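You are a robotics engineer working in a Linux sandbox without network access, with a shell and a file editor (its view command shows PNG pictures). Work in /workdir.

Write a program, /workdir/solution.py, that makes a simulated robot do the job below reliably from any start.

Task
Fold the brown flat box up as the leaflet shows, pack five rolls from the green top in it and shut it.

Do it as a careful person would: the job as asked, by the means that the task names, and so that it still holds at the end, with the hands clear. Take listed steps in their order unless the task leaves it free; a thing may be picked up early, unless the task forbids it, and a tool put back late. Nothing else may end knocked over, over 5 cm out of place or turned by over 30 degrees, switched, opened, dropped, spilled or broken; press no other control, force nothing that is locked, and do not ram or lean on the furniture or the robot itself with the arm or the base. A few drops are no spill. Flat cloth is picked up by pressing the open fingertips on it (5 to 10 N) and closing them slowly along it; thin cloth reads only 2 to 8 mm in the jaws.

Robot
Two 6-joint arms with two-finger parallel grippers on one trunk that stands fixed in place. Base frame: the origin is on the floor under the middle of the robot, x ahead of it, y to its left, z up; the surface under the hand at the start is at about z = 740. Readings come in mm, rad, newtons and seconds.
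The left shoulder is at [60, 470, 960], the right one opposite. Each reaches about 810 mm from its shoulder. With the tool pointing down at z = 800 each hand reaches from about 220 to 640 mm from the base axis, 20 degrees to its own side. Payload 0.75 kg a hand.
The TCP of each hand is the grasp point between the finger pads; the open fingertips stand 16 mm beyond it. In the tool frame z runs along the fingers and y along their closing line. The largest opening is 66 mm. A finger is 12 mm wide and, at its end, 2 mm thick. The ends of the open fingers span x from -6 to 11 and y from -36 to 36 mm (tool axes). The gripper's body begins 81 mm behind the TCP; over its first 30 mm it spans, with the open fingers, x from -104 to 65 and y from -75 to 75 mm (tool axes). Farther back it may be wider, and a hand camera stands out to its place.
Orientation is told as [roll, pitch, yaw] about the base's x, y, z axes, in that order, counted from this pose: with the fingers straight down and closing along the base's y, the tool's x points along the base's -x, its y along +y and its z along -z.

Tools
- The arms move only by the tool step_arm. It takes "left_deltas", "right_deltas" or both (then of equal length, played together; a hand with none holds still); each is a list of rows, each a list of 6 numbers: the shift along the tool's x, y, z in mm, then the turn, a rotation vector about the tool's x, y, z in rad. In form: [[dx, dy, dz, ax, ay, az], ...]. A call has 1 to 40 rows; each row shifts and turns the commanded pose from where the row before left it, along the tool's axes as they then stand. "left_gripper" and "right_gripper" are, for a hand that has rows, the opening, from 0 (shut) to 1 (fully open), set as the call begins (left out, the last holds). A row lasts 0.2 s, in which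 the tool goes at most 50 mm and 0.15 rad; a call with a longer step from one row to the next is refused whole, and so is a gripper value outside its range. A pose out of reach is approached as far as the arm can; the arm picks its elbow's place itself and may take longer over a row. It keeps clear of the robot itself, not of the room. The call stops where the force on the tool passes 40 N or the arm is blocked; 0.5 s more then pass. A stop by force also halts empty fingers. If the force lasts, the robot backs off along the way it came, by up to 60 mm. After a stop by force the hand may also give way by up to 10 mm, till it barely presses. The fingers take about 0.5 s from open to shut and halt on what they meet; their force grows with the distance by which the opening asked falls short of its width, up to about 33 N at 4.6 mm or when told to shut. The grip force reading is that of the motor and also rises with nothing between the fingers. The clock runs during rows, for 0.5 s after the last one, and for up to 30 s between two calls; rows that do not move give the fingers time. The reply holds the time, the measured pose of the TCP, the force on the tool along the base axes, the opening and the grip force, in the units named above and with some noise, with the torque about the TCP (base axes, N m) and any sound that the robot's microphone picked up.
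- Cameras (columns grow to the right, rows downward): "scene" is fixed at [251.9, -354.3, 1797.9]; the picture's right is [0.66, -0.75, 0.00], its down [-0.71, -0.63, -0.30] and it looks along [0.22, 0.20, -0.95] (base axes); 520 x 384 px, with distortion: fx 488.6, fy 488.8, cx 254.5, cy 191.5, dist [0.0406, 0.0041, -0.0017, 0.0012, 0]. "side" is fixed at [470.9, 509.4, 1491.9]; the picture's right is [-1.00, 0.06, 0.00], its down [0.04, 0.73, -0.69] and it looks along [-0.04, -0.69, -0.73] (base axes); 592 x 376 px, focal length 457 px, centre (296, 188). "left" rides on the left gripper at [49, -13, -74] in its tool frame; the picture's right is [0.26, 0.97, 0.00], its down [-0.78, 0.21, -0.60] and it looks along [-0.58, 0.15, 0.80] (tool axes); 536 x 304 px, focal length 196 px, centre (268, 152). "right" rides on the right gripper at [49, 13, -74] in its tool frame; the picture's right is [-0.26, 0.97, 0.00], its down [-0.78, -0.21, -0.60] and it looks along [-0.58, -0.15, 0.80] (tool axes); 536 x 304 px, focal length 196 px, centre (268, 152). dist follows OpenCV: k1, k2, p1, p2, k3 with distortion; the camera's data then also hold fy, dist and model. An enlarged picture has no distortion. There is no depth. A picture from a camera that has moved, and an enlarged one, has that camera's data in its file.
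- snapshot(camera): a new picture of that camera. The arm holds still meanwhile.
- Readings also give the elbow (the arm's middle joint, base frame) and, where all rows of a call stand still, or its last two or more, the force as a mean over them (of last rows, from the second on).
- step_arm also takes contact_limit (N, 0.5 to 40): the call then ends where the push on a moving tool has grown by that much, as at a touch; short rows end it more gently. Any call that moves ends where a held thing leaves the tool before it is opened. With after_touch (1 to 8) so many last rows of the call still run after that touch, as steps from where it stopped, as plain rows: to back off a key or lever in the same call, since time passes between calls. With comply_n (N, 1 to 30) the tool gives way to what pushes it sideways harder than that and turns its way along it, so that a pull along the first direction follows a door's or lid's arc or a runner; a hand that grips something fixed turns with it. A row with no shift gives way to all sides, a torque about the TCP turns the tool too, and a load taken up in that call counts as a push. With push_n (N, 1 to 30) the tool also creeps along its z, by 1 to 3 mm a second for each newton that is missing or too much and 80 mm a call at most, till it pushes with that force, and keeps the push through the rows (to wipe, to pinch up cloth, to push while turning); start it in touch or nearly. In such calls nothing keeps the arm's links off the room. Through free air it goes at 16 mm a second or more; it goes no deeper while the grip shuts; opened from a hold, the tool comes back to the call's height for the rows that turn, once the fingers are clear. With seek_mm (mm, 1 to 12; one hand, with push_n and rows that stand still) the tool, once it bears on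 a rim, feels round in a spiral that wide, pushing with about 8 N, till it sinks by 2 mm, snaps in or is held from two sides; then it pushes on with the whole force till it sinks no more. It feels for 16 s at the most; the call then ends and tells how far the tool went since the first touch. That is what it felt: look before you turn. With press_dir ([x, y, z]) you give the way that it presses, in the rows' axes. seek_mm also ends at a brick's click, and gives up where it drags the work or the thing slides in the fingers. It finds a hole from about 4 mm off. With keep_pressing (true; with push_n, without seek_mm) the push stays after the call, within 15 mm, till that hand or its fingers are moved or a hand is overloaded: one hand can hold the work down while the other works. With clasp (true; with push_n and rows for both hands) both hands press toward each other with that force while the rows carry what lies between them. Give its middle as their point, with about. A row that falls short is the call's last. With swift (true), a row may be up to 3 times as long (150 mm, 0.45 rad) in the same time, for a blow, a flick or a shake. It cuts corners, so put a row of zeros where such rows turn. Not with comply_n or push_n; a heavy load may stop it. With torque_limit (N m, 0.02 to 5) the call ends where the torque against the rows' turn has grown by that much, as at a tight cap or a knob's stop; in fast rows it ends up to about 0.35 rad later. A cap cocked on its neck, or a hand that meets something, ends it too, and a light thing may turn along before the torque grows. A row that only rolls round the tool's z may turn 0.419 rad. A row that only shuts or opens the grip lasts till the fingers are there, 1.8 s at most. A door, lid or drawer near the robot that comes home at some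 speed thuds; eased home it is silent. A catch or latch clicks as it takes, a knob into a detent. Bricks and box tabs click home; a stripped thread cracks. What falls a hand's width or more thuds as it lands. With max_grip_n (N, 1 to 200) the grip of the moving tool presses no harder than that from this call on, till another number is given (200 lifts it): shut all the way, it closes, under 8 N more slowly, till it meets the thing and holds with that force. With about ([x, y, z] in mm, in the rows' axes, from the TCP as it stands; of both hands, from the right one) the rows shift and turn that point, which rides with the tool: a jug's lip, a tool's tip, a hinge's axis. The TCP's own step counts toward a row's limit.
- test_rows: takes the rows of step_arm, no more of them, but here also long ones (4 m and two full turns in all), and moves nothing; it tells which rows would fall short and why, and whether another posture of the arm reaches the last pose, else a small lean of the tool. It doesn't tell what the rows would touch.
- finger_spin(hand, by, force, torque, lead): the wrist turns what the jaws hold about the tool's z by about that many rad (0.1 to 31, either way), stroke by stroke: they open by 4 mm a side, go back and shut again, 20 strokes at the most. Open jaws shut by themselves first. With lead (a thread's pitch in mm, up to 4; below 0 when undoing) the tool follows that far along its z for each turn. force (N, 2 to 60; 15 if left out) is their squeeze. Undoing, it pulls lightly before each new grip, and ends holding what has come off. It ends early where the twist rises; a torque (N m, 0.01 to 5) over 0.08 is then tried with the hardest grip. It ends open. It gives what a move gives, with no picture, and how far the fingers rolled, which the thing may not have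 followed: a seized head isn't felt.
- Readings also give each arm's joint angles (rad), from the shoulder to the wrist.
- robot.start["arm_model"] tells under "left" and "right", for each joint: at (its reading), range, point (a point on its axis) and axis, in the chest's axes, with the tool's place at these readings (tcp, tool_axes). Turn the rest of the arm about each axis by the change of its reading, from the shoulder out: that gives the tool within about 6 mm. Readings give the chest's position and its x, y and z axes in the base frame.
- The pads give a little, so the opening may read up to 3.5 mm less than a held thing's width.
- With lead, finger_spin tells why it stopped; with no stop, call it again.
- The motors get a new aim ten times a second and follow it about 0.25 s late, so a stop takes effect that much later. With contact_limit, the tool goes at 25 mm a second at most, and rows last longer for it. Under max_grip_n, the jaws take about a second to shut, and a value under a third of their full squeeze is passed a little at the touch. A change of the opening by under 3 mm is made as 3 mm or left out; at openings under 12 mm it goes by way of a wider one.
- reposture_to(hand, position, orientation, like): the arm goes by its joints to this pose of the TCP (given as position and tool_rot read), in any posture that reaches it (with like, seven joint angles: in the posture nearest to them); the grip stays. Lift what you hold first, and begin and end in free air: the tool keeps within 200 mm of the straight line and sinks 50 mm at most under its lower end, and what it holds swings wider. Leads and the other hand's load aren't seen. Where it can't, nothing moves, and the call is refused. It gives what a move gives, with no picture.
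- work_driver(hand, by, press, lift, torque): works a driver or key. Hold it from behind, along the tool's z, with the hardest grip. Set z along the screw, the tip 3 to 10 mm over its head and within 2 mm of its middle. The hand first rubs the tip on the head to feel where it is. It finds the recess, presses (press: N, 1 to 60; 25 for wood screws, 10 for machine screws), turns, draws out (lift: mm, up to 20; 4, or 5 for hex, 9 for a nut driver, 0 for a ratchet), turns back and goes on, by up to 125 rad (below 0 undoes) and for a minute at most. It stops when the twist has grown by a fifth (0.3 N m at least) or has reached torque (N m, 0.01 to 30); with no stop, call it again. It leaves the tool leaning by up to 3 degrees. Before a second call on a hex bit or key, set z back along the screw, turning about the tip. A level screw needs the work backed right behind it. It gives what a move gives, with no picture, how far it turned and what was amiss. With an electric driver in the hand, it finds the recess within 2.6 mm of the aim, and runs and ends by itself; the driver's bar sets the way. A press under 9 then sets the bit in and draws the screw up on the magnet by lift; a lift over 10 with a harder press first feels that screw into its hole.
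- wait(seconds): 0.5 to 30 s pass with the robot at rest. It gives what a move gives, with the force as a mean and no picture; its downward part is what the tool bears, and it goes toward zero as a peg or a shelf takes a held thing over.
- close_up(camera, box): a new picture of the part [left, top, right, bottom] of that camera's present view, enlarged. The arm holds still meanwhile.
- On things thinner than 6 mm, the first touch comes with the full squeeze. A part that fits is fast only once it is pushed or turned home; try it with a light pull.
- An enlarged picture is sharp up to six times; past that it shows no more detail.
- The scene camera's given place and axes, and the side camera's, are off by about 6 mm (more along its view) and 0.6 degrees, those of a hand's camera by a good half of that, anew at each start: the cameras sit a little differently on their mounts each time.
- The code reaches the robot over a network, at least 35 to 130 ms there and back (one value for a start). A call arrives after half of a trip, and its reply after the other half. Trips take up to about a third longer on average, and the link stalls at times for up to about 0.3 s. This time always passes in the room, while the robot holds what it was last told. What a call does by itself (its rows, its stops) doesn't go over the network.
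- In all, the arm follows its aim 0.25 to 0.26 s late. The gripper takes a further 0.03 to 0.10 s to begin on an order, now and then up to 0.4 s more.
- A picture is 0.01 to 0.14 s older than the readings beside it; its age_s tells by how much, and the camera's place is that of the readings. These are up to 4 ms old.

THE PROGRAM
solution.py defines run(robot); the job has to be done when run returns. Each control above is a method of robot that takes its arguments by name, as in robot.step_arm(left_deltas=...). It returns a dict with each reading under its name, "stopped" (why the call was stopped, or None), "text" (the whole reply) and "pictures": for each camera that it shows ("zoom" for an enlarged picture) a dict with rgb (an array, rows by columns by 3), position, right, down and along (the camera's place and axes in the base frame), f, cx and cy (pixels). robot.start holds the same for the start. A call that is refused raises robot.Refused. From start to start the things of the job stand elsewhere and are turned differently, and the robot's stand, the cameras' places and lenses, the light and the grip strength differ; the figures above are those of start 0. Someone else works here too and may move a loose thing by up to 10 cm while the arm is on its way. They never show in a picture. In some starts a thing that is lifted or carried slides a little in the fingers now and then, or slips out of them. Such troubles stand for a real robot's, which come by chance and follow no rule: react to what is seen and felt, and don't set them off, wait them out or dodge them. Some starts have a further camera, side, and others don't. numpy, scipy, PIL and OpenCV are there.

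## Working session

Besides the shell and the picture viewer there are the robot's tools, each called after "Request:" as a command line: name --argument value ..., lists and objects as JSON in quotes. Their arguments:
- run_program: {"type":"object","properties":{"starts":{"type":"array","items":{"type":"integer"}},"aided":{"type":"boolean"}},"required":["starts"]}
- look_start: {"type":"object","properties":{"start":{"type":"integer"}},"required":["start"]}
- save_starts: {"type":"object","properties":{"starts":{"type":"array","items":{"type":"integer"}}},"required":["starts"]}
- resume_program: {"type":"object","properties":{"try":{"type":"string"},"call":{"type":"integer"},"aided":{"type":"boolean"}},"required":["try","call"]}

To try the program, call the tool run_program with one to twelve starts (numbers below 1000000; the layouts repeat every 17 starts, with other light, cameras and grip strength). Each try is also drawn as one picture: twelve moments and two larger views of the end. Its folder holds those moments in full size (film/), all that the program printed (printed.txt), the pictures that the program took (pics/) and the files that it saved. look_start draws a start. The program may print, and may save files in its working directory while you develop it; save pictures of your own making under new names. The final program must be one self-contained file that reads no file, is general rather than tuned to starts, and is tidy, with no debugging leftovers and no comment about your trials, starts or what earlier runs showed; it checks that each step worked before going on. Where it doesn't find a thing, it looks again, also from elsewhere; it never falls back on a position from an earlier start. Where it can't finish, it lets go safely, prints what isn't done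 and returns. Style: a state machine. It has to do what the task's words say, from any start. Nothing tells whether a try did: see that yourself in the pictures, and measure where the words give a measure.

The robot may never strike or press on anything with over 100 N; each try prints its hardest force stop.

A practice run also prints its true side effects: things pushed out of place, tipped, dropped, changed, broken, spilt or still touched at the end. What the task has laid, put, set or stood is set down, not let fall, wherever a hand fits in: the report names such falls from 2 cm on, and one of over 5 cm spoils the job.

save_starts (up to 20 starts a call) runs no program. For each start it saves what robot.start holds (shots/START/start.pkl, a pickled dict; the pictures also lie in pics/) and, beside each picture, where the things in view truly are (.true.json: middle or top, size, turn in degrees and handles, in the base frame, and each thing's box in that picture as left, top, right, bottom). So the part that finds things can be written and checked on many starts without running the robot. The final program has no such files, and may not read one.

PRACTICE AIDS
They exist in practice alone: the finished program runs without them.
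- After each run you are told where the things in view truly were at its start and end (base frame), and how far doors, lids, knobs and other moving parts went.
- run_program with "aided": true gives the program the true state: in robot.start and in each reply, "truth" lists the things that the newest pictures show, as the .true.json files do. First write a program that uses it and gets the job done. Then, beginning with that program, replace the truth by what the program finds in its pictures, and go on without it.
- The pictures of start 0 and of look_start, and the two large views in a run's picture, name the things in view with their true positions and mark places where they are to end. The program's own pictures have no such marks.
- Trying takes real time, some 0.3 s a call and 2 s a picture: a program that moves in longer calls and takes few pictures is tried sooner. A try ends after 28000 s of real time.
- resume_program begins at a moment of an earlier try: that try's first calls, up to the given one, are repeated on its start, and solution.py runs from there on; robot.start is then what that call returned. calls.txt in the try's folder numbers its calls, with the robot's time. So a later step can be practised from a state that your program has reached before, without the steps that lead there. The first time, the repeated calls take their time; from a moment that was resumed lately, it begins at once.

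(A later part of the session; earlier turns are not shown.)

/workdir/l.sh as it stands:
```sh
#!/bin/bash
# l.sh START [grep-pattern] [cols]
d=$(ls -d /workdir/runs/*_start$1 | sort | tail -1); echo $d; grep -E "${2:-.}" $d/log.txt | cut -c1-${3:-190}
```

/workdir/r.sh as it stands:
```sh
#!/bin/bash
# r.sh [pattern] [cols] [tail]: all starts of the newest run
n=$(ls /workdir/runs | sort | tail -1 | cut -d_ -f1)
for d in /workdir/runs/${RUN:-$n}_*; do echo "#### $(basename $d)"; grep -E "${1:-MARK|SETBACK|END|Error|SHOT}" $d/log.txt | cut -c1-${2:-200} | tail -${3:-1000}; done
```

Request:
run_program --starts '[1,2,5,7,8,11]' --aided true

```text
start 1: the program ran to its end; ended at 247 s after 159 calls; force stops 1, the hardest at 40 N; side effects: band box right side is still touched; picture: runs/068_start1/film.png
truly, at the start (base frame, mm): brown flat box middle [531.0, -317.0, 741.0], turned 179.0 degrees; roll middle [351.0, 13.0, 750.0], turned -102.0 degrees; brown flat box inside top [531.0, -319.0, 743.0], turned 179.0 degrees; roll middle [556.0, 134.0, 750.0], turned 54.0 degrees; roll middle [578.0, -17.0, 750.0], turned 122.0 degrees; roll middle [490.0, -44.0, 750.0], turned -22.0 degrees; roll middle [433.0, 121.0, 750.0], turned -58.0 degrees; brown flat box right side middle [398.0, -314.0, 741.0], turned to 0.0 degrees (shut 90.0, open 0.0); brown flat box right front ear middle [401.0, -207.0, 741.0], turned to -0.0 degrees (shut 90.0, open 0.0); brown flat box front wall middle [534.0, -209.0, 741.0], turned to -0.0 degrees (shut 90.0, open 0.0); brown flat box right back ear middle [396.0, -422.0, 741.0], turned to 0.0 degrees (shut 90.0, open 0.0); brown flat box back wall middle [529.0, -425.0, 741.0], turned to -0.0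 degrees (shut 90.0, open 0.0); brown flat box wall top middle [534.0, -179.0, 741.0], turned to -0.0 degrees (shut 90.0, open 0.0); brown flat box inner wall middle [535.0, -150.0, 741.0], turned to -0.0 degrees (shut 90.0, open 0.0); brown flat box left side middle [665.0, -320.0, 741.0], turned to 0.0 degrees (shut 90.0, open 0.0); brown flat box left front ear middle [667.0, -212.0, 741.0], turned to -0.0 degrees (shut 90.0, open 0.0)
truly, at the end (base frame, mm): brown flat box middle [471.0, -315.0, 741.0], turned 180.0 degrees; roll middle [329.0, 208.0, 750.0], turned 45.0 degrees; roll middle [398.0, 208.0, 750.0], turned -53.0 degrees; roll middle [460.0, 210.0, 750.0], turned -78.0 degrees; roll middle [526.0, 210.0, 750.0], turned 160.0 degrees; roll middle [354.0, 273.0, 750.0], turned -37.0 degrees; brown flat box right side middle [358.0, -315.0, 767.0], turned to 75.6 degrees (shut 90.0, open 0.0); brown flat box right front ear middle [358.0, -207.0, 767.0], turned to -1.0 degrees (shut 90.0, open 0.0); brown flat box right back ear middle [357.0, -422.0, 767.0], turned to -1.0 degrees (shut 90.0, open 0.0); brown flat box front wall middle [472.0, -207.0, 742.0], turned to 0.5 degrees (shut 90.0, open 0.0); brown flat box back wall middle [471.0, -423.0, 742.0], turned to 0.0 degrees (shut 90.0, open 0.0); brown flat box wall top middle [472.0, -177.0, 742.0], turned to -0.1 degrees (shut 90.0, open 0.0); brown flat box inner wall middle [472.0, -148.0, 742.0], turned to -0.0 degrees (shut 90.0, open 0.0); brown flat box right lid wing middle [348.0, -529.0, 742.0], turned to 0.1 degrees (shut 90.0, open 0.0); brown flat box left side middle [605.0, -316.0, 742.0], turned to 0.2 degrees (shut 90.0, open 0.0); brown flat box lid middle [471.0, -526.0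, 742.0], turned to -0.0 degrees (shut 90.0, open 0.0)
truly, parts that move: brown flat box right side turns from 90 (shut) to 0 (open) degrees: 0 at the start, 0 to 137.4 on the way, 75.6 at the end; brown flat box right front ear turns from 90 (shut) to 0 (open) degrees: -0 at the start, -5.2 to -0 on the way, -1 at the end; brown flat box front wall turns from 90 (shut) to 0 (open) degrees: -0 at the start, -0 to 0.5 on the way, 0.5 at the end; brown flat box right back ear turns from 90 (shut) to 0 (open) degrees: 0 at the start, -5.2 to 0.2 on the way, -1 at the end; brown flat box back wall turns from 90 (shut) to 0 (open) degrees: -0 at the start, -0 to 0.2 on the way, 0 at the end; brown flat box wall top turns from 90 (shut) to 0 (open) degrees: -0 at the start, -0.1 to -0 on the way, -0.1 at the end; brown flat box inner wall turns from 90 (shut) to 0 (open) degrees: -0 at the start, -0 to -0 on the way, -0 at the end; brown flat box left side turns from 90 (shut) to 0 (open) degrees: 0 at the start, 0 to 0.2 on the way, 0.2 at the end

start 2: the program ran to its end; ended at 590 s after 395 calls; force stops 0; side effects: none; picture: runs/068_start2/film.png
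truly, at the start (base frame, mm): brown flat box middle [435.0, -249.0, 741.0], turned 179.0 degrees; roll middle [347.0, 76.0, 750.0], turned -33.0 degrees; brown flat box inside top [435.0, -250.0, 743.0], turned 179.0 degrees; roll middle [310.0, -24.0, 750.0], turned -65.0 degrees; roll middle [440.0, -20.0, 750.0], turned 10.0 degrees; roll middle [447.0, 82.0, 750.0], turned 29.0 degrees; roll middle [556.0, 22.0, 750.0], turned 82.0 degrees; brown flat box right side middle [302.0, -246.0, 741.0], turned to 0.0 degrees (shut 90.0, open 0.0); brown flat box front wall middle [437.0, -140.0, 741.0], turned to -0.0 degrees (shut 90.0, open 0.0); brown flat box back wall middle [433.0, -357.0, 741.0], turned to -0.0 degrees (shut 90.0, open 0.0); brown flat box right front ear middle [304.0, -139.0, 741.0], turned to -0.0 degrees (shut 90.0, open 0.0); brown flat box wall top middle [438.0, -111.0, 741.0], turned to -0.0 degrees (shut 90.0, open 0.0); brown flat box right back ear middle [300.0, -354.0, 741.0], turned to 0.0 degrees (shut 90.0, open 0.0); brown flat box inner wall middle [438.0, -81.0, 741.0], turned to -0.0 degrees (shut 90.0, open 0.0); brown flat box left side middle [568.0, -251.0, 741.0], turned to 0.0 degrees (shut 90.0, open 0.0); brown flat box left front ear middle [570.0, -144.0, 741.0], turned to -0.0 degrees (shut 90.0, open 0.0)
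truly, at the end (base frame, mm): brown flat box middle [427.0, -120.0, 742.0], turned 175.0 degrees; roll middle [288.0, 209.0, 750.0], turned 26.0 degrees; brown flat box inside top [426.0, -121.0, 743.0], turned 175.0 degrees; roll middle [356.0, 207.0, 750.0], turned -21.0 degrees; roll middle [420.0, 208.0, 750.0], turned 90.0 degrees; roll middle [487.0, 208.0, 750.0], turned 30.0 degrees; roll middle [552.0, 209.0, 750.0], turned -30.0 degrees; brown flat box left side middle [533.0, -130.0, 768.0], turned to 88.7 degrees (shut 90.0, open 0.0); brown flat box wall top middle [434.0, -41.0, 795.0], turned to 81.0 degrees (shut 90.0, open 0.0); brown flat box left back ear middle [498.0, -218.0, 769.0], turned to 64.5 degrees (shut 90.0, open 0.0); brown flat box right front ear middle [357.0, -34.0, 769.0], turned to 89.6 degrees (shut 90.0, open 0.0); brown flat box front wall middle [434.0, -38.0, 768.0], turned to 89.5 degrees (shut 90.0, open 0.0); brown flat box inner wall middle [434.0, -45.0, 770.0], turned to 98.1 degrees (shut 90.0, open 0.0); brown flat box left front ear middle [511.0, -49.0, 769.0], turned to 89.6 degrees (shut 90.0, open 0.0); brown flat box back wall middle [417.0, -227.0, 742.0], turned to -0.1 degrees (shut 90.0, open 0.0); brown flat box right side middle [320.0, -110.0, 768.0], turned to 88.7 degrees (shut 90.0, open 0.0)
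truly, parts that move: brown flat box right side turns from 90 (shut) to 0 (open) degrees: 0 at the start, 0 to 140.1 on the way, 88.7 at the end; brown flat box front wall turns from 90 (shut) to 0 (open) degrees: -0 at the start, -0 to 92 on the way, 89.5 at the end; brown flat box back wall turns from 90 (shut) to 0 (open) degrees: -0 at the start, -2.8 to 1.7 on the way, -0.1 at the end; brown flat box right front ear turns from 90 (shut) to 0 (open) degrees: -0 at the start, -11.1 to 116 on the way, 89.6 at the end; brown flat box wall top turns from 90 (shut) to 0 (open) degrees: -0 at the start, -0.2 to 97.4 on the way, 81 at the end; brown flat box right back ear turns from 90 (shut) to 0 (open) degrees: 0 at the start, -11 to 116.4 on the way, 59.7 at the end; brown flat box inner wall turns from 90 (shut) to 0 (open) degrees: -0 at the start, -0.1 to 109.3 on the way, 98.1 at the end; brown flat box left side turns from 90 (shut) to 0 (open) degrees: 0 at the start, 0 to 140.2 on the way, 88.7 at the end

start 5: the program ran to its end; ended at 96 s after 64 calls; force stops 0; side effects: none; picture: runs/068_start5/film.png
truly, at the start (base frame, mm): brown flat box middle [481.0, -305.0, 741.0], turned -163.0 degrees; roll middle [437.0, -16.0, 750.0], turned 14.0 degrees; brown flat box inside top [481.0, -306.0, 743.0], turned -163.0 degrees; roll middle [361.0, -34.0, 750.0], turned -86.0 degrees; roll middle [390.0, 119.0, 750.0], turned -11.0 degrees; roll middle [506.0, 76.0, 750.0], turned 55.0 degrees; roll middle [592.0, -81.0, 750.0], turned 110.0 degrees; brown flat box right side middle [353.0, -344.0, 741.0], turned to 0.0 degrees (shut 90.0, open 0.0); brown flat box right front ear middle [322.0, -241.0, 741.0], turned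 to -0.0 degrees (shut 90.0, open 0.0); brown flat box front wall middle [449.0, -201.0, 741.0], turned to -0.0 degrees (shut 90.0, open 0.0); brown flat box wall top middle [440.0, -172.0, 741.0], turned to -0.0 degrees (shut 90.0, open 0.0); brown flat box inner wall middle [431.0, -144.0, 741.0], turned to -0.0 degrees (shut 90.0, open 0.0); brown flat box right back ear middle [385.0, -446.0, 741.0], turned to 0.0 degrees (shut 90.0, open 0.0); brown flat box back wall middle [512.0, -408.0, 741.0], turned to -0.0 degrees (shut 90.0, open 0.0); brown flat box left side middle [608.0, -265.0, 741.0], turned to 0.0 degrees (shut 90.0, open 0.0); brown flat box left front ear middle [576.0, -163.0, 741.0], turned to -0.0 degrees (shut 90.0, open 0.0)
truly, at the end (base frame, mm): brown flat box middle [481.0, -305.0, 741.0], turned -163.0 degrees; roll middle [284.0, 206.0, 750.0], turned -14.0 degrees; brown flat box inside top [481.0, -306.0, 743.0], turned -163.0 degrees; roll middle [351.0, 204.0, 750.0], turned 54.0 degrees; roll middle [416.0, 207.0, 750.0], turned 30.0 degrees; roll middle [314.0, -107.0, 750.0], turned -87.0 degrees; roll middle [592.0, -81.0, 750.0], turned 110.0 degrees; brown flat box inner wall middle [431.0, -144.0, 741.0], turned to -0.0 degrees (shut 90.0, open 0.0); brown flat box wall top middle [440.0, -172.0, 741.0], turned to -0.0 degrees (shut 90.0, open 0.0); brown flat box front wall middle [449.0, -201.0, 741.0], turned to -0.0 degrees (shut 90.0, open 0.0); brown flat box right front ear middle [322.0, -241.0, 741.0], turned to -0.0 degrees (shut 90.0, open 0.0); brown flat box left front ear middle [576.0, -163.0, 741.0], turned to -0.0 degrees (shut 90.0, open 0.0); brown flat box right lid wing middle [426.0, -546.0, 741.0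], turned to 0.0 degrees (shut 90.0, open 0.0); brown flat box right side middle [353.0, -344.0, 741.0], turned to 0.0 degrees (shut 90.0, open 0.0); brown flat box right back ear middle [385.0, -446.0, 741.0], turned to 0.0 degrees (shut 90.0, open 0.0); brown flat box left side middle [608.0, -265.0, 741.0], turned to 0.0 degrees (shut 90.0, open 0.0)
truly, parts that move: brown flat box right side turns from 90 (shut) to 0 (open) degrees: 0 at the start, 0 to 0 on the way, 0 at the end; brown flat box right front ear turns from 90 (shut) to 0 (open) degrees: -0 at the start, -0 to -0 on the way, -0 at the end; brown flat box front wall turns from 90 (shut) to 0 (open) degrees: -0 at the start, -0 to -0 on the way, -0 at the end; brown flat box wall top turns from 90 (shut) to 0 (open) degrees: -0 at the start, -0 to -0 on the way, -0 at the end; brown flat box inner wall turns from 90 (shut) to 0 (open) degrees: -0 at the start, -0 to -0 on the way, -0 at the end; brown flat box right back ear turns from 90 (shut) to 0 (open) degrees: 0 at the start, 0 to 0 on the way, 0 at the end; brown flat box back wall turns from 90 (shut) to 0 (open) degrees: -0 at the start, -0 to -0 on the way, -0 at the end; brown flat box left side turns from 90 (shut) to 0 (open) degrees: 0 at the start, 0 to 0 on the way, 0 at the end

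start 7: the program ran to its end; ended at 63 s after 38 calls; force stops 0; side effects: roll was let fall 3 cm into its place; picture: runs/068_start7/film.png
truly, at the start (base frame, mm): brown flat box middle [447.0, -117.0, 741.0], turned 138.0 degrees; roll middle [539.0, 266.0, 750.0], turned 88.0 degrees; brown flat box inside top [446.0, -119.0, 743.0], turned 138.0 degrees; roll middle [321.0, 251.0, 750.0], turned -20.0 degrees; roll middle [431.0, 160.0, 750.0], turned -4.0 degrees; roll middle [559.0, 164.0, 750.0], turned 111.0 degrees; roll middle [328.0, 173.0, 750.0], turned -90.0 degrees; brown flat box right back ear middle [276.0, -108.0, 741.0], turned to 0.0 degrees (shut 90.0, open 0.0); brown flat box right side middle [349.0, -28.0, 741.0], turned to 0.0 degrees (shut 90.0, open 0.0); brown flat box back wall middle [375.0, -198.0, 741.0], turned to -0.0 degrees (shut 90.0, open 0.0); brown flat box right lid wing middle [212.0, -194.0, 741.0], turned to 0.0 degrees (shut 90.0, open 0.0); brown flat box right front ear middle [421.0, 52.0, 741.0], turned to -0.0 degrees (shut 90.0, open 0.0); brown flat box lid middle [305.0, -274.0, 741.0], turned to -0.0 degrees (shut 90.0, open 0.0); brown flat box front wall middle [520.0, -37.0, 741.0], turned to -0.0 degrees (shut 90.0, open 0.0); brown flat box wall top middle [540.0, -15.0, 741.0], turned to -0.0 degrees (shut 90.0, open 0.0); brown flat box left back ear middle [474.0, -286.0, 741.0], turned to 0.0 degrees (shut 90.0, open 0.0)
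truly, at the end (base frame, mm): brown flat box middle [447.0, -117.0, 741.0], turned 138.0 degrees; roll middle [368.0, 208.0, 750.0], turned -82.0 degrees; brown flat box inside top [446.0, -119.0, 743.0], turned 138.0 degrees; roll middle [471.0, 206.0, 750.0], turned 156.0 degrees; roll middle [431.0, 160.0, 750.0], turned -4.0 degrees; roll middle [321.0, 251.0, 750.0], turned -20.0 degrees; roll middle [539.0, 266.0, 750.0], turned 88.0 degrees; brown flat box right front ear middle [421.0, 52.0, 741.0], turned to -0.0 degrees (shut 90.0, open 0.0); brown flat box inner wall middle [560.0, 7.0, 741.0], turned to -0.0 degrees (shut 90.0, open 0.0); brown flat box wall top middle [540.0, -15.0, 741.0], turned to -0.0 degrees (shut 90.0, open 0.0); brown flat box front wall middle [520.0, -37.0, 741.0], turned to -0.0 degrees (shut 90.0, open 0.0); brown flat box right side middle [349.0, -28.0, 741.0], turned to 0.0 degrees (shut 90.0, open 0.0); brown flat box left lid wing middle [394.0, -359.0, 741.0], turned to 0.0 degrees (shut 90.0, open 0.0); brown flat box lid flap middle [239.0, -347.0, 741.0], turned to 0.0 degrees (shut 90.0, open 0.0); brown flat box left front ear middle [618.0, -127.0, 741.0], turned to -0.0 degrees (shut 90.0, open 0.0); brown flat box right back ear middle [276.0, -108.0, 741.0], turned to 0.0 degrees (shut 90.0, open 0.0)
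truly, parts that move: brown flat box right back ear turns from 90 (shut) to 0 (open) degrees: 0 at the start, 0 to 0 on the way, 0 at the end; brown flat box right side turns from 90 (shut) to 0 (open) degrees: 0 at the start, 0 to 0 on the way, 0 at the end; brown flat box back wall turns from 90 (shut) to 0 (open) degrees: -0 at the start, -0 to -0 on the way, -0 at the end; brown flat box right lid wing turns from 90 (shut) to 0 (open) degrees: 0 at the start, 0 to 0 on the way, 0 at the end; brown flat box right front ear turns from 90 (shut) to 0 (open) degrees: -0 at the start, -0 to -0 on the way, -0 at the end; brown flat box lid turns from 90 (shut) to 0 (open) degrees: -0 at the start, -0 to -0 on the way, -0 at the end; brown flat box front wall turns from 90 (shut) to 0 (open) degrees: -0 at the start, -0 to -0 on the way, -0 at the end; brown flat box wall top turns from 90 (shut) to 0 (open) degrees: -0 at the start, -0 to -0 on the way, -0 at the end

start 8: the program ran to its end; ended at 584 s after 390 calls; force stops 0; side effects: none; picture: runs/068_start8/film.png
truly, at the start (base frame, mm): brown flat box middle [388.0, -252.0, 741.0], turned -178.0 degrees; roll middle [541.0, 22.0, 750.0], turned 78.0 degrees; brown flat box inside top [388.0, -254.0, 743.0], turned -178.0 degrees; roll middle [358.0, 151.0, 750.0], turned -65.0 degrees; roll middle [452.0, 35.0, 750.0], turned -12.0 degrees; roll middle [493.0, 164.0, 750.0], turned 92.0 degrees; roll middle [309.0, 36.0, 750.0], turned -82.0 degrees; brown flat box front wall middle [384.0, -144.0, 741.0], turned to -0.0 degrees (shut 90.0, open 0.0); brown flat box right side middle [255.0, -257.0, 741.0], turned to 0.0 degrees (shut 90.0, open 0.0); brown flat box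 wall top middle [383.0, -114.0, 741.0], turned to -0.0 degrees (shut 90.0, open 0.0); brown flat box right front ear middle [251.0, -149.0, 741.0], turned to -0.0 degrees (shut 90.0, open 0.0); brown flat box back wall middle [392.0, -360.0, 741.0], turned to -0.0 degrees (shut 90.0, open 0.0); brown flat box inner wall middle [382.0, -85.0, 741.0], turned to -0.0 degrees (shut 90.0, open 0.0); brown flat box right back ear middle [259.0, -364.0, 741.0], turned to 0.0 degrees (shut 90.0, open 0.0); brown flat box left side middle [521.0, -247.0, 741.0], turned to 0.0 degrees (shut 90.0, open 0.0); brown flat box left front ear middle [517.0, -140.0, 741.0], turned to -0.0 degrees (shut 90.0, open 0.0)
truly, at the end (base frame, mm): brown flat box middle [425.0, -117.0, 742.0], turned 177.0 degrees; roll middle [288.0, 202.0, 750.0], turned 78.0 degrees; brown flat box inside top [425.0, -119.0, 743.0], turned 177.0 degrees; roll middle [353.0, 206.0, 750.0], turned -60.0 degrees; roll middle [417.0, 208.0, 750.0], turned -59.0 degrees; roll middle [484.0, 207.0, 750.0], turned -57.0 degrees; roll middle [547.0, 210.0, 750.0], turned 93.0 degrees; brown flat box left side middle [532.0, -123.0, 768.0], turned to 88.8 degrees (shut 90.0, open 0.0); brown flat box left back ear middle [501.0, -213.0, 769.0], turned to 61.9 degrees (shut 90.0, open 0.0); brown flat box wall top middle [429.0, -39.0, 795.0], turned to 81.0 degrees (shut 90.0, open 0.0); brown flat box right front ear middle [351.0, -35.0, 769.0], turned to 89.6 degrees (shut 90.0, open 0.0); brown flat box front wall middle [429.0, -36.0, 768.0], turned to 89.5 degrees (shut 90.0, open 0.0); brown flat box inner wall middle [429.0, -43.0, 770.0], turned to 98.1 degrees (shut 90.0, open 0.0); brown flat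 box left front ear middle [507.0, -43.0, 769.0], turned to 89.6 degrees (shut 90.0, open 0.0); brown flat box back wall middle [419.0, -225.0, 742.0], turned to -0.2 degrees (shut 90.0, open 0.0); brown flat box right side middle [318.0, -112.0, 768.0], turned to 88.7 degrees (shut 90.0, open 0.0)
truly, parts that move: brown flat box front wall turns from 90 (shut) to 0 (open) degrees: -0 at the start, -0 to 91.7 on the way, 89.5 at the end; brown flat box right side turns from 90 (shut) to 0 (open) degrees: 0 at the start, 0 to 139.5 on the way, 88.7 at the end; brown flat box wall top turns from 90 (shut) to 0 (open) degrees: -0 at the start, -0.1 to 98.1 on the way, 81 at the end; brown flat box right front ear turns from 90 (shut) to 0 (open) degrees: -0 at the start, -10.5 to 114.3 on the way, 89.6 at the end; brown flat box back wall turns from 90 (shut) to 0 (open) degrees: -0 at the start, -2.1 to 2.2 on the way, -0.2 at the end; brown flat box inner wall turns from 90 (shut) to 0 (open) degrees: -0 at the start, -0.1 to 109.2 on the way, 98.1 at the end; brown flat box right back ear turns from 90 (shut) to 0 (open) degrees: 0 at the start, -10.5 to 116.6 on the way, 60.4 at the end; brown flat box left side turns from 90 (shut) to 0 (open) degrees: 0 at the start, 0 to 140.3 on the way, 88.8 at the end

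start 11: the program ran to its end; ended at 39 s after 19 calls; force stops 0; side effects: none; picture: runs/068_start11/film.png
truly, at the start (base frame, mm): brown flat box middle [411.0, -333.0, 741.0], turned -154.0 degrees; roll middle [450.0, 52.0, 750.0], turned 51.0 degrees; brown flat box inside top [411.0, -335.0, 743.0], turned -154.0 degrees; roll middle [335.0, 18.0, 750.0], turned -39.0 degrees; roll middle [332.0, -74.0, 750.0], turned -115.0 degrees; roll middle [564.0, -101.0, 750.0], turned 132.0 degrees; roll middle [453.0, -73.0, 750.0], turned 11.0 degrees; hinge pin middle [389.0, 472.0, 759.0], turned -90.0 degrees; hinge pin middle [427.0, 472.0, 759.0], turned -90.0 degrees; hinge pin middle [465.0, 472.0, 759.0], turned -90.0 degrees; pin rest middle [445.0, 475.0, 750.0], turned -90.0 degrees; hinge pin middle [503.0, 472.0, 759.0], turned -90.0 degrees; brown flat box back wall middle [457.0, -431.0, 741.0], turned to -0.0 degrees (shut 90.0, open 0.0); brown flat box right back ear middle [337.0, -487.0, 741.0], turned to 0.0 degrees (shut 90.0, open 0.0); brown flat box right side middle [291.0, -390.0, 741.0], turned to 0.0 degrees (shut 90.0, open 0.0); brown flat box lid middle [502.0, -524.0, 741.0], turned to 0.0 degrees (shut 90.0, open 0.0)
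truly, at the end (base frame, mm): brown flat box middle [411.0, -333.0, 741.0], turned -154.0 degrees; roll middle [450.0, 52.0, 750.0], turned 51.0 degrees; brown flat box inside top [411.0, -335.0, 743.0], turned -154.0 degrees; roll middle [335.0, 18.0, 750.0], turned -39.0 degrees; roll middle [332.0, -74.0, 750.0], turned -115.0 degrees; roll middle [564.0, -101.0, 750.0], turned 132.0 degrees; roll middle [453.0, -73.0, 750.0], turned 11.0 degrees; hinge pin middle [389.0, 472.0, 759.0], turned -90.0 degrees; brown flat box right lid wing middle [393.0, -579.0, 741.0], turned to 0.0 degrees (shut 90.0, open 0.0); hinge pin middle [427.0, 472.0, 759.0], turned -90.0 degrees; brown flat box right back ear middle [337.0, -487.0, 741.0], turned to 0.0 degrees (shut 90.0, open 0.0); hinge pin middle [465.0, 472.0, 759.0], turned -90.0 degrees; pin rest middle [445.0, 475.0, 750.0], turned -90.0 degrees; hinge pin middle [503.0, 472.0, 759.0], turned -90.0 degrees; brown flat box right side middle [291.0, -390.0, 741.0], turned to 0.0 degrees (shut 90.0, open 0.0); brown flat box lid middle [502.0, -524.0, 741.0], turned to 0.0 degrees (shut 90.0, open 0.0)
truly, parts that move: brown flat box back wall turns from 90 (shut) to 0 (open) degrees: -0 at the start, -0 to -0 on the way, -0 at the end; brown flat box right back ear turns from 90 (shut) to 0 (open) degrees: 0 at the start, 0 to 0 on the way, 0 at the end; brown flat box right side turns from 90 (shut) to 0 (open) degrees: 0 at the start, 0 to 0 on the way, 0 at the end; brown flat box lid turns from 90 (shut) to 0 (open) degrees: 0 at the start, 0 to 0 on the way, 0 at the end; brown flat box right lid wing turns from 90 (shut) to 0 (open) degrees: 0 at the start, 0 to 0 on the way, 0 at the end; brown flat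 box left back ear turns from 90 (shut) to 0 (open) degrees: 0 at the start, 0 to 0 on the way, 0 at the end; brown flat box right front ear turns from 90 (shut) to 0 (open) degrees: -0 at the start, -0 to -0 on the way, -0 at the end; brown flat box front wall turns from 90 (shut) to 0 (open) degrees: -0 at the start, -0 to -0 on the way, -0 at the end
```

```bash
cd /workdir; ./r.sh 'MARK|SETBACK|truth used|FAIL' 260; for s in 1 5 7 11; do echo; echo "## $s"; tail -n 14 runs/068_start$s/log.txt | cut -c1-230; done
```

```text
#### 068_start1
=== MARK survey.0 real 0
=== MARK clear.16 real 15
=== MARK near_side.99 real 59
!!! SETBACK near_side stopped in row 2 (right hand): the force on the tool passed its limit at 40 N (the readings are from after the stop); the commanded pose is now the measured one send:868 <- fold:1074 <- fold_flap:1417 <- near_side:1665
#### 068_start11
=== MARK survey.0 real 0
=== MARK clear.16 real 14
!!! SETBACK clear there is no free spot for a roll shift_roll:1613 <- put_rolls_aside:1638 <- clear:1658
#### 068_start2
=== MARK survey.0 real 0
=== MARK clear.16 real 15
=== MARK near_side.80 real 50
=== MARK far_side.134 real 92
=== MARK ears.212 real 156
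    truth used ['near front ear'] True
    truth used ['near back ear'] True
=== MARK front_wall.294 real 214
    truth used ['inner'] True
    truth used ['near side'] True
=== MARK lock.350 real 276
    truth used ['rim', 'inner'] True
    truth used ['rim'] True
=== MARK lid_flaps.394 real 310
#### 068_start5
=== MARK survey.0 real 0
=== MARK clear.16 real 15
!!! SETBACK clear the roll is not in the jaws pick_roll:1593 <- shift_roll:1614 <- put_rolls_aside:1638 <- clear:1658
#### 068_start7
=== MARK survey.0 real 0
=== MARK clear.16 real 13
!!! SETBACK clear stopped in row 9 (left hand): the held thing left the tool; the commanded pose is now the measured one send:868 <- move:886 <- travel:916 <- put_roll:1599 <- shift_roll:1618 <- put_rolls_aside:1638 <- clear:1658
#### 068_start8
=== MARK survey.0 real 0
=== MARK clear.16 real 14
=== MARK near_side.79 real 46
=== MARK far_side.139 real 95
=== MARK ears.217 real 160
    truth used ['near front ear'] True
    truth used ['near back ear'] True
=== MARK front_wall.300 real 218
    truth used ['near side'] True
=== MARK lock.344 real 267
    truth used ['rim', 'inner'] True
=== MARK lid_flaps.389 real 303

## 1
150 237s fold:1064 R6 tip -114,-0,17 miss -3,-0,3 w52 g8 F-19,-2,28 | NS=68 box 454 -317 0 
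151 239s fold:1064 R6 tip -105,-0,18 miss -1,-0,0 w39 g0 F-16,-2,20 | NS=98 box 454 -317 0 
152 240s fold:1064 R3 tip -101,-0,15 miss -2,-0,2 w29 g0 F-18,-4,22 | NS=111 box 454 -317 0 
153 242s fold:1064 R3 tip -95,-1,9 miss -2,-1,2 w11 g0 F-16,-3,23 | NS=130 box 455 -317 0 
154 243s fold:1064 R3 tip -92,-1,8 miss -1,-1,4 w8 g7 F-18,-4,24 | NBE=-5 NFE=-5 NS=137 box 457 -316 0 
   stop; forces before ([0.1, -0.1, -0.2], [-17.8, -3.5, 23.5]) after [1.5, 1.1, 0.1] [-5.9, -1.6, 3.7]
155 244s fold:1070 R1 tip -93,-0,9 miss -1,-0,5 w8 g3 F-6,-2,4 | NBE=-2 NFE=-2 NS=135 box 457 -316 0 [stopped: stopped in row 1 (right hand): the held thing left the tool; the commanded ]
156 245s fold:1070 R1 tip -92,-0,8 miss 0,-0,4 w8 g4 F4,2,15 | NBE=-2 NFE=-2 NS=136 box 457 -316 0 
157 246s fold:1073 R2 tip -91,1,15 miss 8,1,3 w29 g0 F12,5,8 | NBE=-1 NFE=-1 NS=109 box 465 -316 0 
   stop; forces before ([0.9, 0.7, 0.2], [12.5, 5.0, 8.4]) after [-0.3, 0.8, -1.2] [-7.0, -1.6, 4.7]
158 247s fold:1074 R9 tip -95,2,26 miss 27,2,-43 w48 g0 F-7,-2,5 | NBE=-1 NFE=-1 NS=76 box 471 -315 0 [stopped: stopped in row 2 (right hand): the force on the tool passed its limit at 40]
!!! SETBACK near_side stopped in row 2 (right hand): the force on the tool passed its limit at 40 N (the readings are from after the stop); the commanded pose is now the measured one send:868 <- fold:1074 <- fold_flap:1417 <- near
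SHOT end NBE=-1 NFE=-1 NS=76 box 471 -315 0 [[329.0, 208.0, 750.0, 0.0], [398.0, 208.0, 750.0, 0.0], [460.0, 210.0, 750.0, 0.0], [526.0, 210.0, 750.0, 0.0], [354.0, 273.0, 750.0, 0.0]]
END real 109 offsets [ 0.3  0.2 -0.2  0.9  0.4 -0.6] [ 0.4 -0.5  1.  -3.   1.2 -1.4]

## 5
52 84s put_roll:1599 L9 tip 85,504,33 miss -4,-2,1 w53 g22 F1,-2,4 |  box 481 -305 17 
53 84s put_roll:1599 L1 tip 86,509,30 miss -3,2,-2 w53 g22 F-7,8,2 |  box 481 -305 17 
54 86s put_roll:1602 L2 tip 87,508,8 miss -1,2,0 w53 g22 F-4,5,5 |  box 481 -305 17 
55 86s put_roll:1602 L1 tip 89,506,8 miss 0,-0,-0 w53 g22 F-5,8,7 |  box 481 -305 17 
56 88s put_roll:1604 L1 tip 89,506,8 miss -0,-0,-0 w60 g0 F-0,0,0 |  box 481 -305 17 
57 89s put_roll:1605 L2 tip 90,506,53 miss 1,0,1 w60 g0 F1,1,-7 |  box 481 -305 17 
58 92s pick_roll:1580 L8 tip -35,295,48 miss -1,3,-4 w66 g0 F-3,11,2 |  box 481 -305 17 
60 93s pick_roll:1589 L1 tip -46,287,27 miss 2,3,-2 w66 g0 F-4,19,3 |  box 481 -305 17 
61 94s pick_roll:1589 L1 tip -47,281,29 miss 1,-2,-0 w66 g0 F-4,22,2 |  box 481 -305 17 
62 95s pick_roll:1590 L2 tip -47,283,7 miss 1,-0,0 w66 g0 F1,-5,4 |  box 481 -305 17 
63 96s pick_roll:1591 L2 tip -47,284,6 miss 1,0,-1 w0 g17 F-1,2,3 |  box 481 -305 17 
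!!! SETBACK clear the roll is not in the jaws pick_roll:1593 <- shift_roll:1614 <- put_rolls_aside:1638 <- clear:1658
SHOT end  box 481 -305 17 [[284.0, 206.0, 750.0, 0.0], [351.0, 204.0, 750.0, 0.0], [416.0, 207.0, 750.0, 0.0], [314.0, -107.0, 750.0, 0.0], [592.0, -81.0, 750.0, 0.0]]
END real 40 offsets [-0.1 -0.  -0.1  1.2 -0.1 -0.6] [ 0.5 -0.1  0.4 -1.3  0.3 -1.5]

## 7
27 50s put_roll:1602 L1 tip -277,191,7 miss 0,-0,-1 w53 g21 F3,-0,4 |  box 447 -117 -42 
28 51s put_roll:1604 L1 tip -277,191,7 miss 1,-0,-1 w60 g0 F2,-0,4 |  box 447 -117 -42 
29 52s put_roll:1605 L2 tip -276,192,53 miss 1,1,1 w60 g0 F-0,-0,-7 |  box 447 -117 -42 
30 54s pick_roll:1580 L8 tip -110,281,46 miss -4,-1,-6 w66 g0 F-22,-5,1 |  box 447 -117 -42 
32 56s pick_roll:1589 L1 tip -108,283,24 miss -3,-1,-5 w66 g0 F-22,-5,2 |  box 447 -117 -42 
33 56s pick_roll:1589 L1 tip -104,284,26 miss 1,0,-3 w66 g0 F-2,-1,-6 |  box 447 -117 -42 
34 57s pick_roll:1590 L2 tip -103,285,8 miss 2,1,1 w66 g0 F-12,-2,3 |  box 447 -117 -42 
35 58s pick_roll:1590 L1 tip -104,284,4 miss 1,0,-3 w66 g0 F26,5,-4 |  box 447 -117 -42 
36 59s pick_roll:1591 L2 tip -104,284,5 miss 1,1,-2 w53 g21 F28,4,-0 |  box 447 -117 -42 
   stop; forces before ([23.6, -15.6, -0.1], [-1.9, 0.4, 0.1]) after [3.9, -3.1, 0.3] [-2.6, 1.0, -2.2]
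37 62s put_roll:1599 L9 tip -195,260,36 miss 8,2,4 w0 g12 F5,0,0 |  box 447 -117 -42 [stopped: stopped in row 9 (left hand): the held thing left the tool; the commanded p]
!!! SETBACK clear stopped in row 9 (left hand): the held thing left the tool; the commanded pose is now the measured one send:868 <- move:886 <- travel:916 <- put_roll:1599 <- shift_roll:1618 <- put_rolls_aside:1638 <- clear:1658
SHOT end  box 447 -117 -42 [[368.0, 208.0, 750.0, 0.0], [471.0, 206.0, 750.0, 0.0], [431.0, 160.0, 750.0, 0.0], [321.0, 251.0, 750.0, 0.0], [539.0, 266.0, 750.0, 0.0]]
END real 26 offsets [ 0.5  0.5 -0.9  0.3  1.   3.9] [ 1.5  0.3 -0.1 -5.2  1.4  2.3]

## 11
8 16s calibrate:1298 R14 tip -72,8,93 miss 2,-0,-2 w66 g0 F10,-1,-4 |  box 411 -333 26 
9 SEE right calibrate:1298 ok clash 0.03 0.2s box 409 -336 24.8 err [-1.7 -3.  -1.2] 
10 22s park:1250 R22 tip -211,-189,241 miss 1,3,-3 w66 g0 F0,0,-6 |  box 411 -333 26 
11 26s calibrate:1298 L20 tip 22,246,97 miss 3,6,-18 w66 g0 F-0,23,0 |  box 411 -333 26 
12 SEE left calibrate:1298 ok clash 0.01 0.2s box 409 -332 25.0 err [-2.   0.7 -1. ] 
13 29s calibrate:1298 L8 tip -48,255,82 miss 4,3,-13 w66 g0 F4,22,-0 |  box 411 -333 26 
14 SEE left calibrate:1298 ok clash 0.01 0.2s box 409 -332 25.1 err [-2.3  0.8 -0.9] 
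15 33s calibrate:1298 L18 tip 49,210,77 miss 1,5,-13 w66 g0 F-0,-1,3 |  box 411 -333 26 
16 SEE left calibrate:1298 ok clash 0.01 0.2s box 409 -332 25.1 err [-2.2  0.5 -0.9] 
=== MARK clear.16 real 14
17 39s park:1250 L23 tip 219,737,247 miss -3,-1,3 w66 g0 F6,-6,1 |  box 411 -333 26 
!!! SETBACK clear there is no free spot for a roll shift_roll:1613 <- put_rolls_aside:1638 <- clear:1658
SHOT end  box 411 -333 26 [[450.0, 52.0, 750.0, 0.0], [335.0, 18.0, 750.0, 0.0], [332.0, -74.0, 750.0, 0.0], [564.0, -101.0, 750.0, 0.0], [453.0, -73.0, 750.0, 0.0]]
END real 17 offsets [ 1.3  1.2 -1.3 -4.5  0.4  3.2] [ 0.3  0.5 -0.7 -1.1  1.6 -2.6]
```

```bash
cd /workdir; ls runs/068_start11 runs/068_start11/pics | head -40; ls shots | head -30; ./l.sh 2 'SEE.*(look_at|roll_lip|lift)|truth used|click' 230 | tail -32
```

```text
runs/068_start11:
calls.txt
end.png
film
film.png
log.txt
looks.pkl
marks.pkl
pics
printed.txt
solution.py

runs/068_start11/pics:
000_left.json
000_left.png
000_right.json
000_right.png
000_scene.json
000_scene.png
000_side.json
000_side.png
003_scene.json
003_scene.png
005_right.json
005_right.png
008_right.json
008_right.png
010_right.json
010_right.png
014_left.json
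014_left.png
017_left.json
017_left.png
019_left.json
019_left.png
022_zoom.json
022_zoom.png
023_zoom.json
023_zoom.png
0
1
10
11
12
13
14
15
16
2
3
4
5
6
7
8
9
/workdir/runs/068_start2
    truth used ['near front ear'] True
    truth used ['near back ear'] True
310 SEE left look_at_front:1459 ok clash 0.06 1.1s box 415 -116 -0.1 err [-5.7 -4.9 -0.1] front=-0/0 rim=-0/0 inner=20/-0
    truth used ['inner'] True
312 SEE left lift_lip:1468 ok clash 0.04 0.1s box 413 -115 -0.6 err [-7.5 -3.9 -0.6] 
321 SEE left look_at_front:1459 ok clash 0.02 1.2s box 414 -116 -0.6 err [-6.8 -4.2 -0.6] front=1/0 rim=0/0 inner=-1/-0
323 SEE left lift_lip:1468 ok clash 0.04 0.1s box 414 -116 -0.5 err [-6.9 -4.2 -0.5] 
332 SEE left look_at_front:1459 ok clash 0.02 1.2s box 414 -117 -0.6 err [-6.9 -3.6 -0.6] front=1/0 rim=0/0 inner=-2/-0
334 SEE left lift_lip:1468 ok clash 0.04 0.1s box 414 -117 -0.5 err [-6.9 -3.8 -0.5] 
343 SEE left look_at_front:1459 ok clash 0.02 1.1s box 417 -121 -2.2 err [-6.6 -3.9 -0.2] front=1/0 rim=17/18 inner=4/3
350 SEE left look_at_front:1459 ok clash 0.03 0.9s box 418 -123 -2.5 err [-6.3 -5.6 -0.5] front=40/43 rim=19/19 inner=8/3 FS=68/63 NS=69/64
    truth used ['near side'] True
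377 SEE right roll_lip_over:1541 ok clash 0.01 0.1s box 418 -124 -6.1 err [-5.7 -4.3 -0.1] rim=62/86 inner=20/11
    truth used ['rim', 'inner'] True
385 578s click_tabs:1559 L2 tip -40,77,9 miss -5,-1,0 w36 g0 F-12,16,0 | FBE=64 FFE=90 FS=89 front=90 inner=101 NFE=90 NS=89 rim=78 box 427 -125 -6 
386 579s click_tabs:1560 L3 tip -42,80,19 miss -2,2,-4 w36 g0 F11,-18,-6 | FBE=64 FFE=90 FS=89 front=90 inner=101 NFE=90 NS=89 rim=78 box 427 -124 -6 
387 580s click_tabs:1560 L1 tip -42,80,20 miss -2,2,-3 w36 g0 F-9,16,2 | FBE=64 FFE=90 FS=89 front=90 inner=101 NFE=90 NS=89 rim=78 box 427 -124 -6 
388 581s click_tabs:1561 L3 tip -42,80,21 miss -2,1,-3 w8 g33 F-8,14,2 | back=-3 FBE=64 FFE=90 FS=89 front=90 inner=99 NFE=90 NS=89 rim=81 box 427 -120 -5 UP 748 4 [heard: click, click]
389 583s click_tabs:1563 L4 tip -43,79,20 miss -3,1,-3 w8 g33 F-8,15,10 | FBE=64 FFE=90 FS=89 front=90 inner=99 NFE=90 NS=89 rim=81 box 427 -120 -5 
390 584s click_tabs:1566 L1 tip -43,79,20 miss -3,1,-3 w8 g33 F-9,17,6 | FBE=64 FFE=90 FS=89 front=90 inner=99 NFE=90 NS=89 rim=81 box 427 -120 -5 
391 585s click_tabs:1567 L2 tip -44,80,16 miss -4,2,-7 w40 g0 F-10,18,3 | FBE=64 FFE=90 FS=89 front=90 inner=98 NFE=90 NS=89 rim=81 box 427 -120 -5 
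392 586s click_tabs:1568 L3 tip -44,79,78 miss -4,1,-4 w40 g0 F-1,4,-6 | FBE=64 FFE=90 FS=89 front=90 inner=98 NFE=90 NS=89 rim=81 box 427 -120 -5 
394 SEE left look_at_front:1459 ok clash 0.01 1.2s box 419 -123 -5.7 err [-7.7 -3.1 -0.7] front=90/90 rim=76/81 inner=98/98
    truth used ['rim'] True
```

View /workdir/runs/068_start11/pics/022_zoom.png

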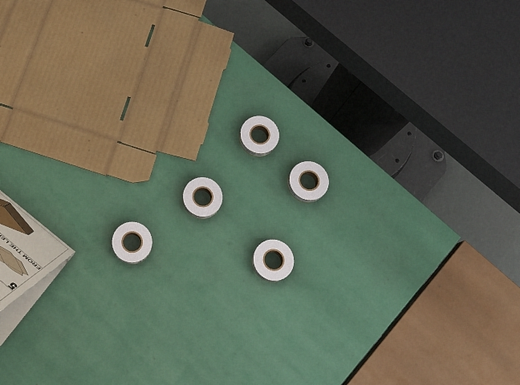

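```bash
cd /workdir; ./l.sh 2 'lift_lip' 125 | cut -d'|' -f1 | sed -n 2,30p;  ./l.sh 8 'lift_lip|look_at_f' 200 | head -14
```

```text
311 454s lift_lip:1467 L9 tip 0,186,52 miss 0,0,-1 w66 g0 F4,-3,4 
312 SEE left lift_lip:1468 ok clash 0.04 0.1s box 413 -115 -0.6 err [-7.5 -3.9 -0.6] 
313 456s lift_lip:1469 L5 tip -0,170,15 miss -0,1,-2 w66 g0 F-10,10,4 
314 456s lift_lip:1469 L1 tip -0,168,15 miss -0,-0,-1 w66 g0 F-1,1,-3 
315 457s lift_lip:1469 L1 tip 1,168,16 miss 1,-1,-0 w66 g0 F-3,3,-6 
316 458s lift_lip:1471 L3 tip 0,168,12 miss 0,2,-1 w66 g1 F-10,11,7 
317 460s lift_lip:1471 L4 tip 1,164,11 miss 1,10,-1 w66 g1 F-14,18,11 
318 465s lift_lip:1476 L23 tip 1,124,46 miss 1,4,-3 w66 g0 F-16,22,1 
319 468s lift_lip:1478 L10 tip -2,180,54 miss -2,1,-3 w66 g0 F12,-12,-6 
322 473s lift_lip:1467 L9 tip 1,187,53 miss 1,1,0 w66 g0 F3,-3,4 
323 SEE left lift_lip:1468 ok clash 0.04 0.1s box 414 -116 -0.5 err [-6.9 -4.2 -0.5] 
324 475s lift_lip:1469 L5 tip 1,169,17 miss 1,1,-0 w66 g0 F-9,10,4 
325 476s lift_lip:1469 L1 tip 1,168,16 miss 1,-0,-1 w66 g0 F-1,1,4 
326 477s lift_lip:1469 L1 tip -1,169,15 miss -1,0,-1 w66 g0 F5,-5,-4 
327 478s lift_lip:1471 L3 tip 0,168,12 miss 0,2,-0 w66 g1 F-14,15,10 
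328 479s lift_lip:1471 L4 tip 2,162,11 miss 2,7,-1 w66 g0 F-14,16,11 
329 484s lift_lip:1476 L23 tip 1,123,47 miss 1,2,-2 w66 g0 F-17,22,1 
330 487s lift_lip:1478 L10 tip -2,177,53 miss -2,-1,-5 w66 g0 F11,-10,-5 
333 493s lift_lip:1467 L9 tip -1,185,54 miss -1,-0,1 w66 g0 F4,-3,4 
334 SEE left lift_lip:1468 ok clash 0.04 0.1s box 414 -117 -0.5 err [-6.9 -3.8 -0.5] 
335 495s lift_lip:1469 L5 tip 1,169,15 miss 1,1,-1 w66 g0 F-10,11,4 
336 495s lift_lip:1469 L1 tip 1,167,18 miss 1,-1,1 w66 g0 F1,-1,-4 
337 496s lift_lip:1469 L1 tip 0,166,18 miss 0,-3,1 w66 g0 F11,-10,-4 
338 497s lift_lip:1471 L3 tip 0,167,12 miss 0,0,-0 w66 g0 F-12,13,9 
339 499s lift_lip:1471 L4 tip 3,161,11 miss 3,6,-1 w66 g0 F-14,19,14 
340 504s lift_lip:1476 L23 tip 9,129,48 miss 9,8,-1 w66 g1 F-17,28,4 
341 507s lift_lip:1478 L10 tip -1,178,54 miss -1,-1,-4 w66 g0 F11,-10,-7 
/workdir/runs/068_start8
314 462s look_at_front:1459 L14 tip -45,126,118 miss 0,2,-7 w66 g0 F-12,17,-2 | FBE=62 FS=74 NBE=60 NFE=58 NS=74 box 421 -109 0 
315 SEE left look_at_front:1459 ok clash 0.02 1.2s box 417 -112 -0.4 err [-4.2 -2.9 -0.4] front=1/0 rim=2/-0 inner=-2/-0
316 466s lift_lip:1467 L9 tip 1,186,52 miss 1,-0,-1 w66 g0 F3,-3,4 | FBE=62 FFE=58 FS=74 NBE=60 NS=74 box 421 -109 0 
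317 SEE left lift_lip:1468 ok clash 0.04 0.1s box 417 -112 -0.4 err [-3.9 -2.6 -0.4] 
318 468s lift_lip:1469 L5 tip 2,169,15 miss 2,1,-1 w66 g0 F-11,10,4 | FBE=62 FFE=58 FS=74 NBE=60 NS=74 box 421 -109 0 
319 468s lift_lip:1469 L1 tip 1,168,15 miss 1,-1,-2 w66 g0 F8,-7,-6 | FBE=62 FFE=58 FS=74 NBE=60 NFE=58 box 421 -109 0 
320 469s lift_lip:1469 L1 tip 1,168,16 miss 1,-1,-0 w66 g0 F14,-11,-7 | FBE=62 FFE=58 FS=74 NBE=60 NFE=58 box 421 -109 0 
321 470s lift_lip:1471 L3 tip 2,168,12 miss 2,1,0 w66 g0 F-13,13,11 | FBE=62 FFE=58 FS=74 NBE=60 NFE=58 box 421 -109 0 
322 472s lift_lip:1471 L4 tip 3,165,11 miss 3,10,-1 w66 g0 F-16,20,15 | FBE=62 FFE=58 FS=74 NBE=60 NFE=58 box 421 -109 0 
323 477s lift_lip:1476 L23 tip 2,124,45 miss 2,4,-4 w66 g0 F-16,21,0 | FBE=62 FFE=58 FS=74 inner=1 NBE=60 NFE=58 rim=1 box 421 -109 0 
324 479s lift_lip:1478 L10 tip -1,176,57 miss -1,-2,-0 w66 g0 F12,-11,-5 | FBE=62 FFE=58 FS=74 inner=1 NBE=60 NS=74 rim=1 box 421 -110 0 
325 482s look_at_front:1459 L8 tip -43,126,122 miss 2,2,-3 w66 g0 F-13,17,-3 | FBE=62 FS=74 inner=1 NBE=60 NFE=58 NS=74 rim=1 box 421 -110 0 
326 SEE left look_at_front:1459 ok clash 0.02 1.1s box 417 -112 -0.5 err [-4.2 -2.3 -0.5] front=1/0 rim=4/1 inner=-2/1
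```

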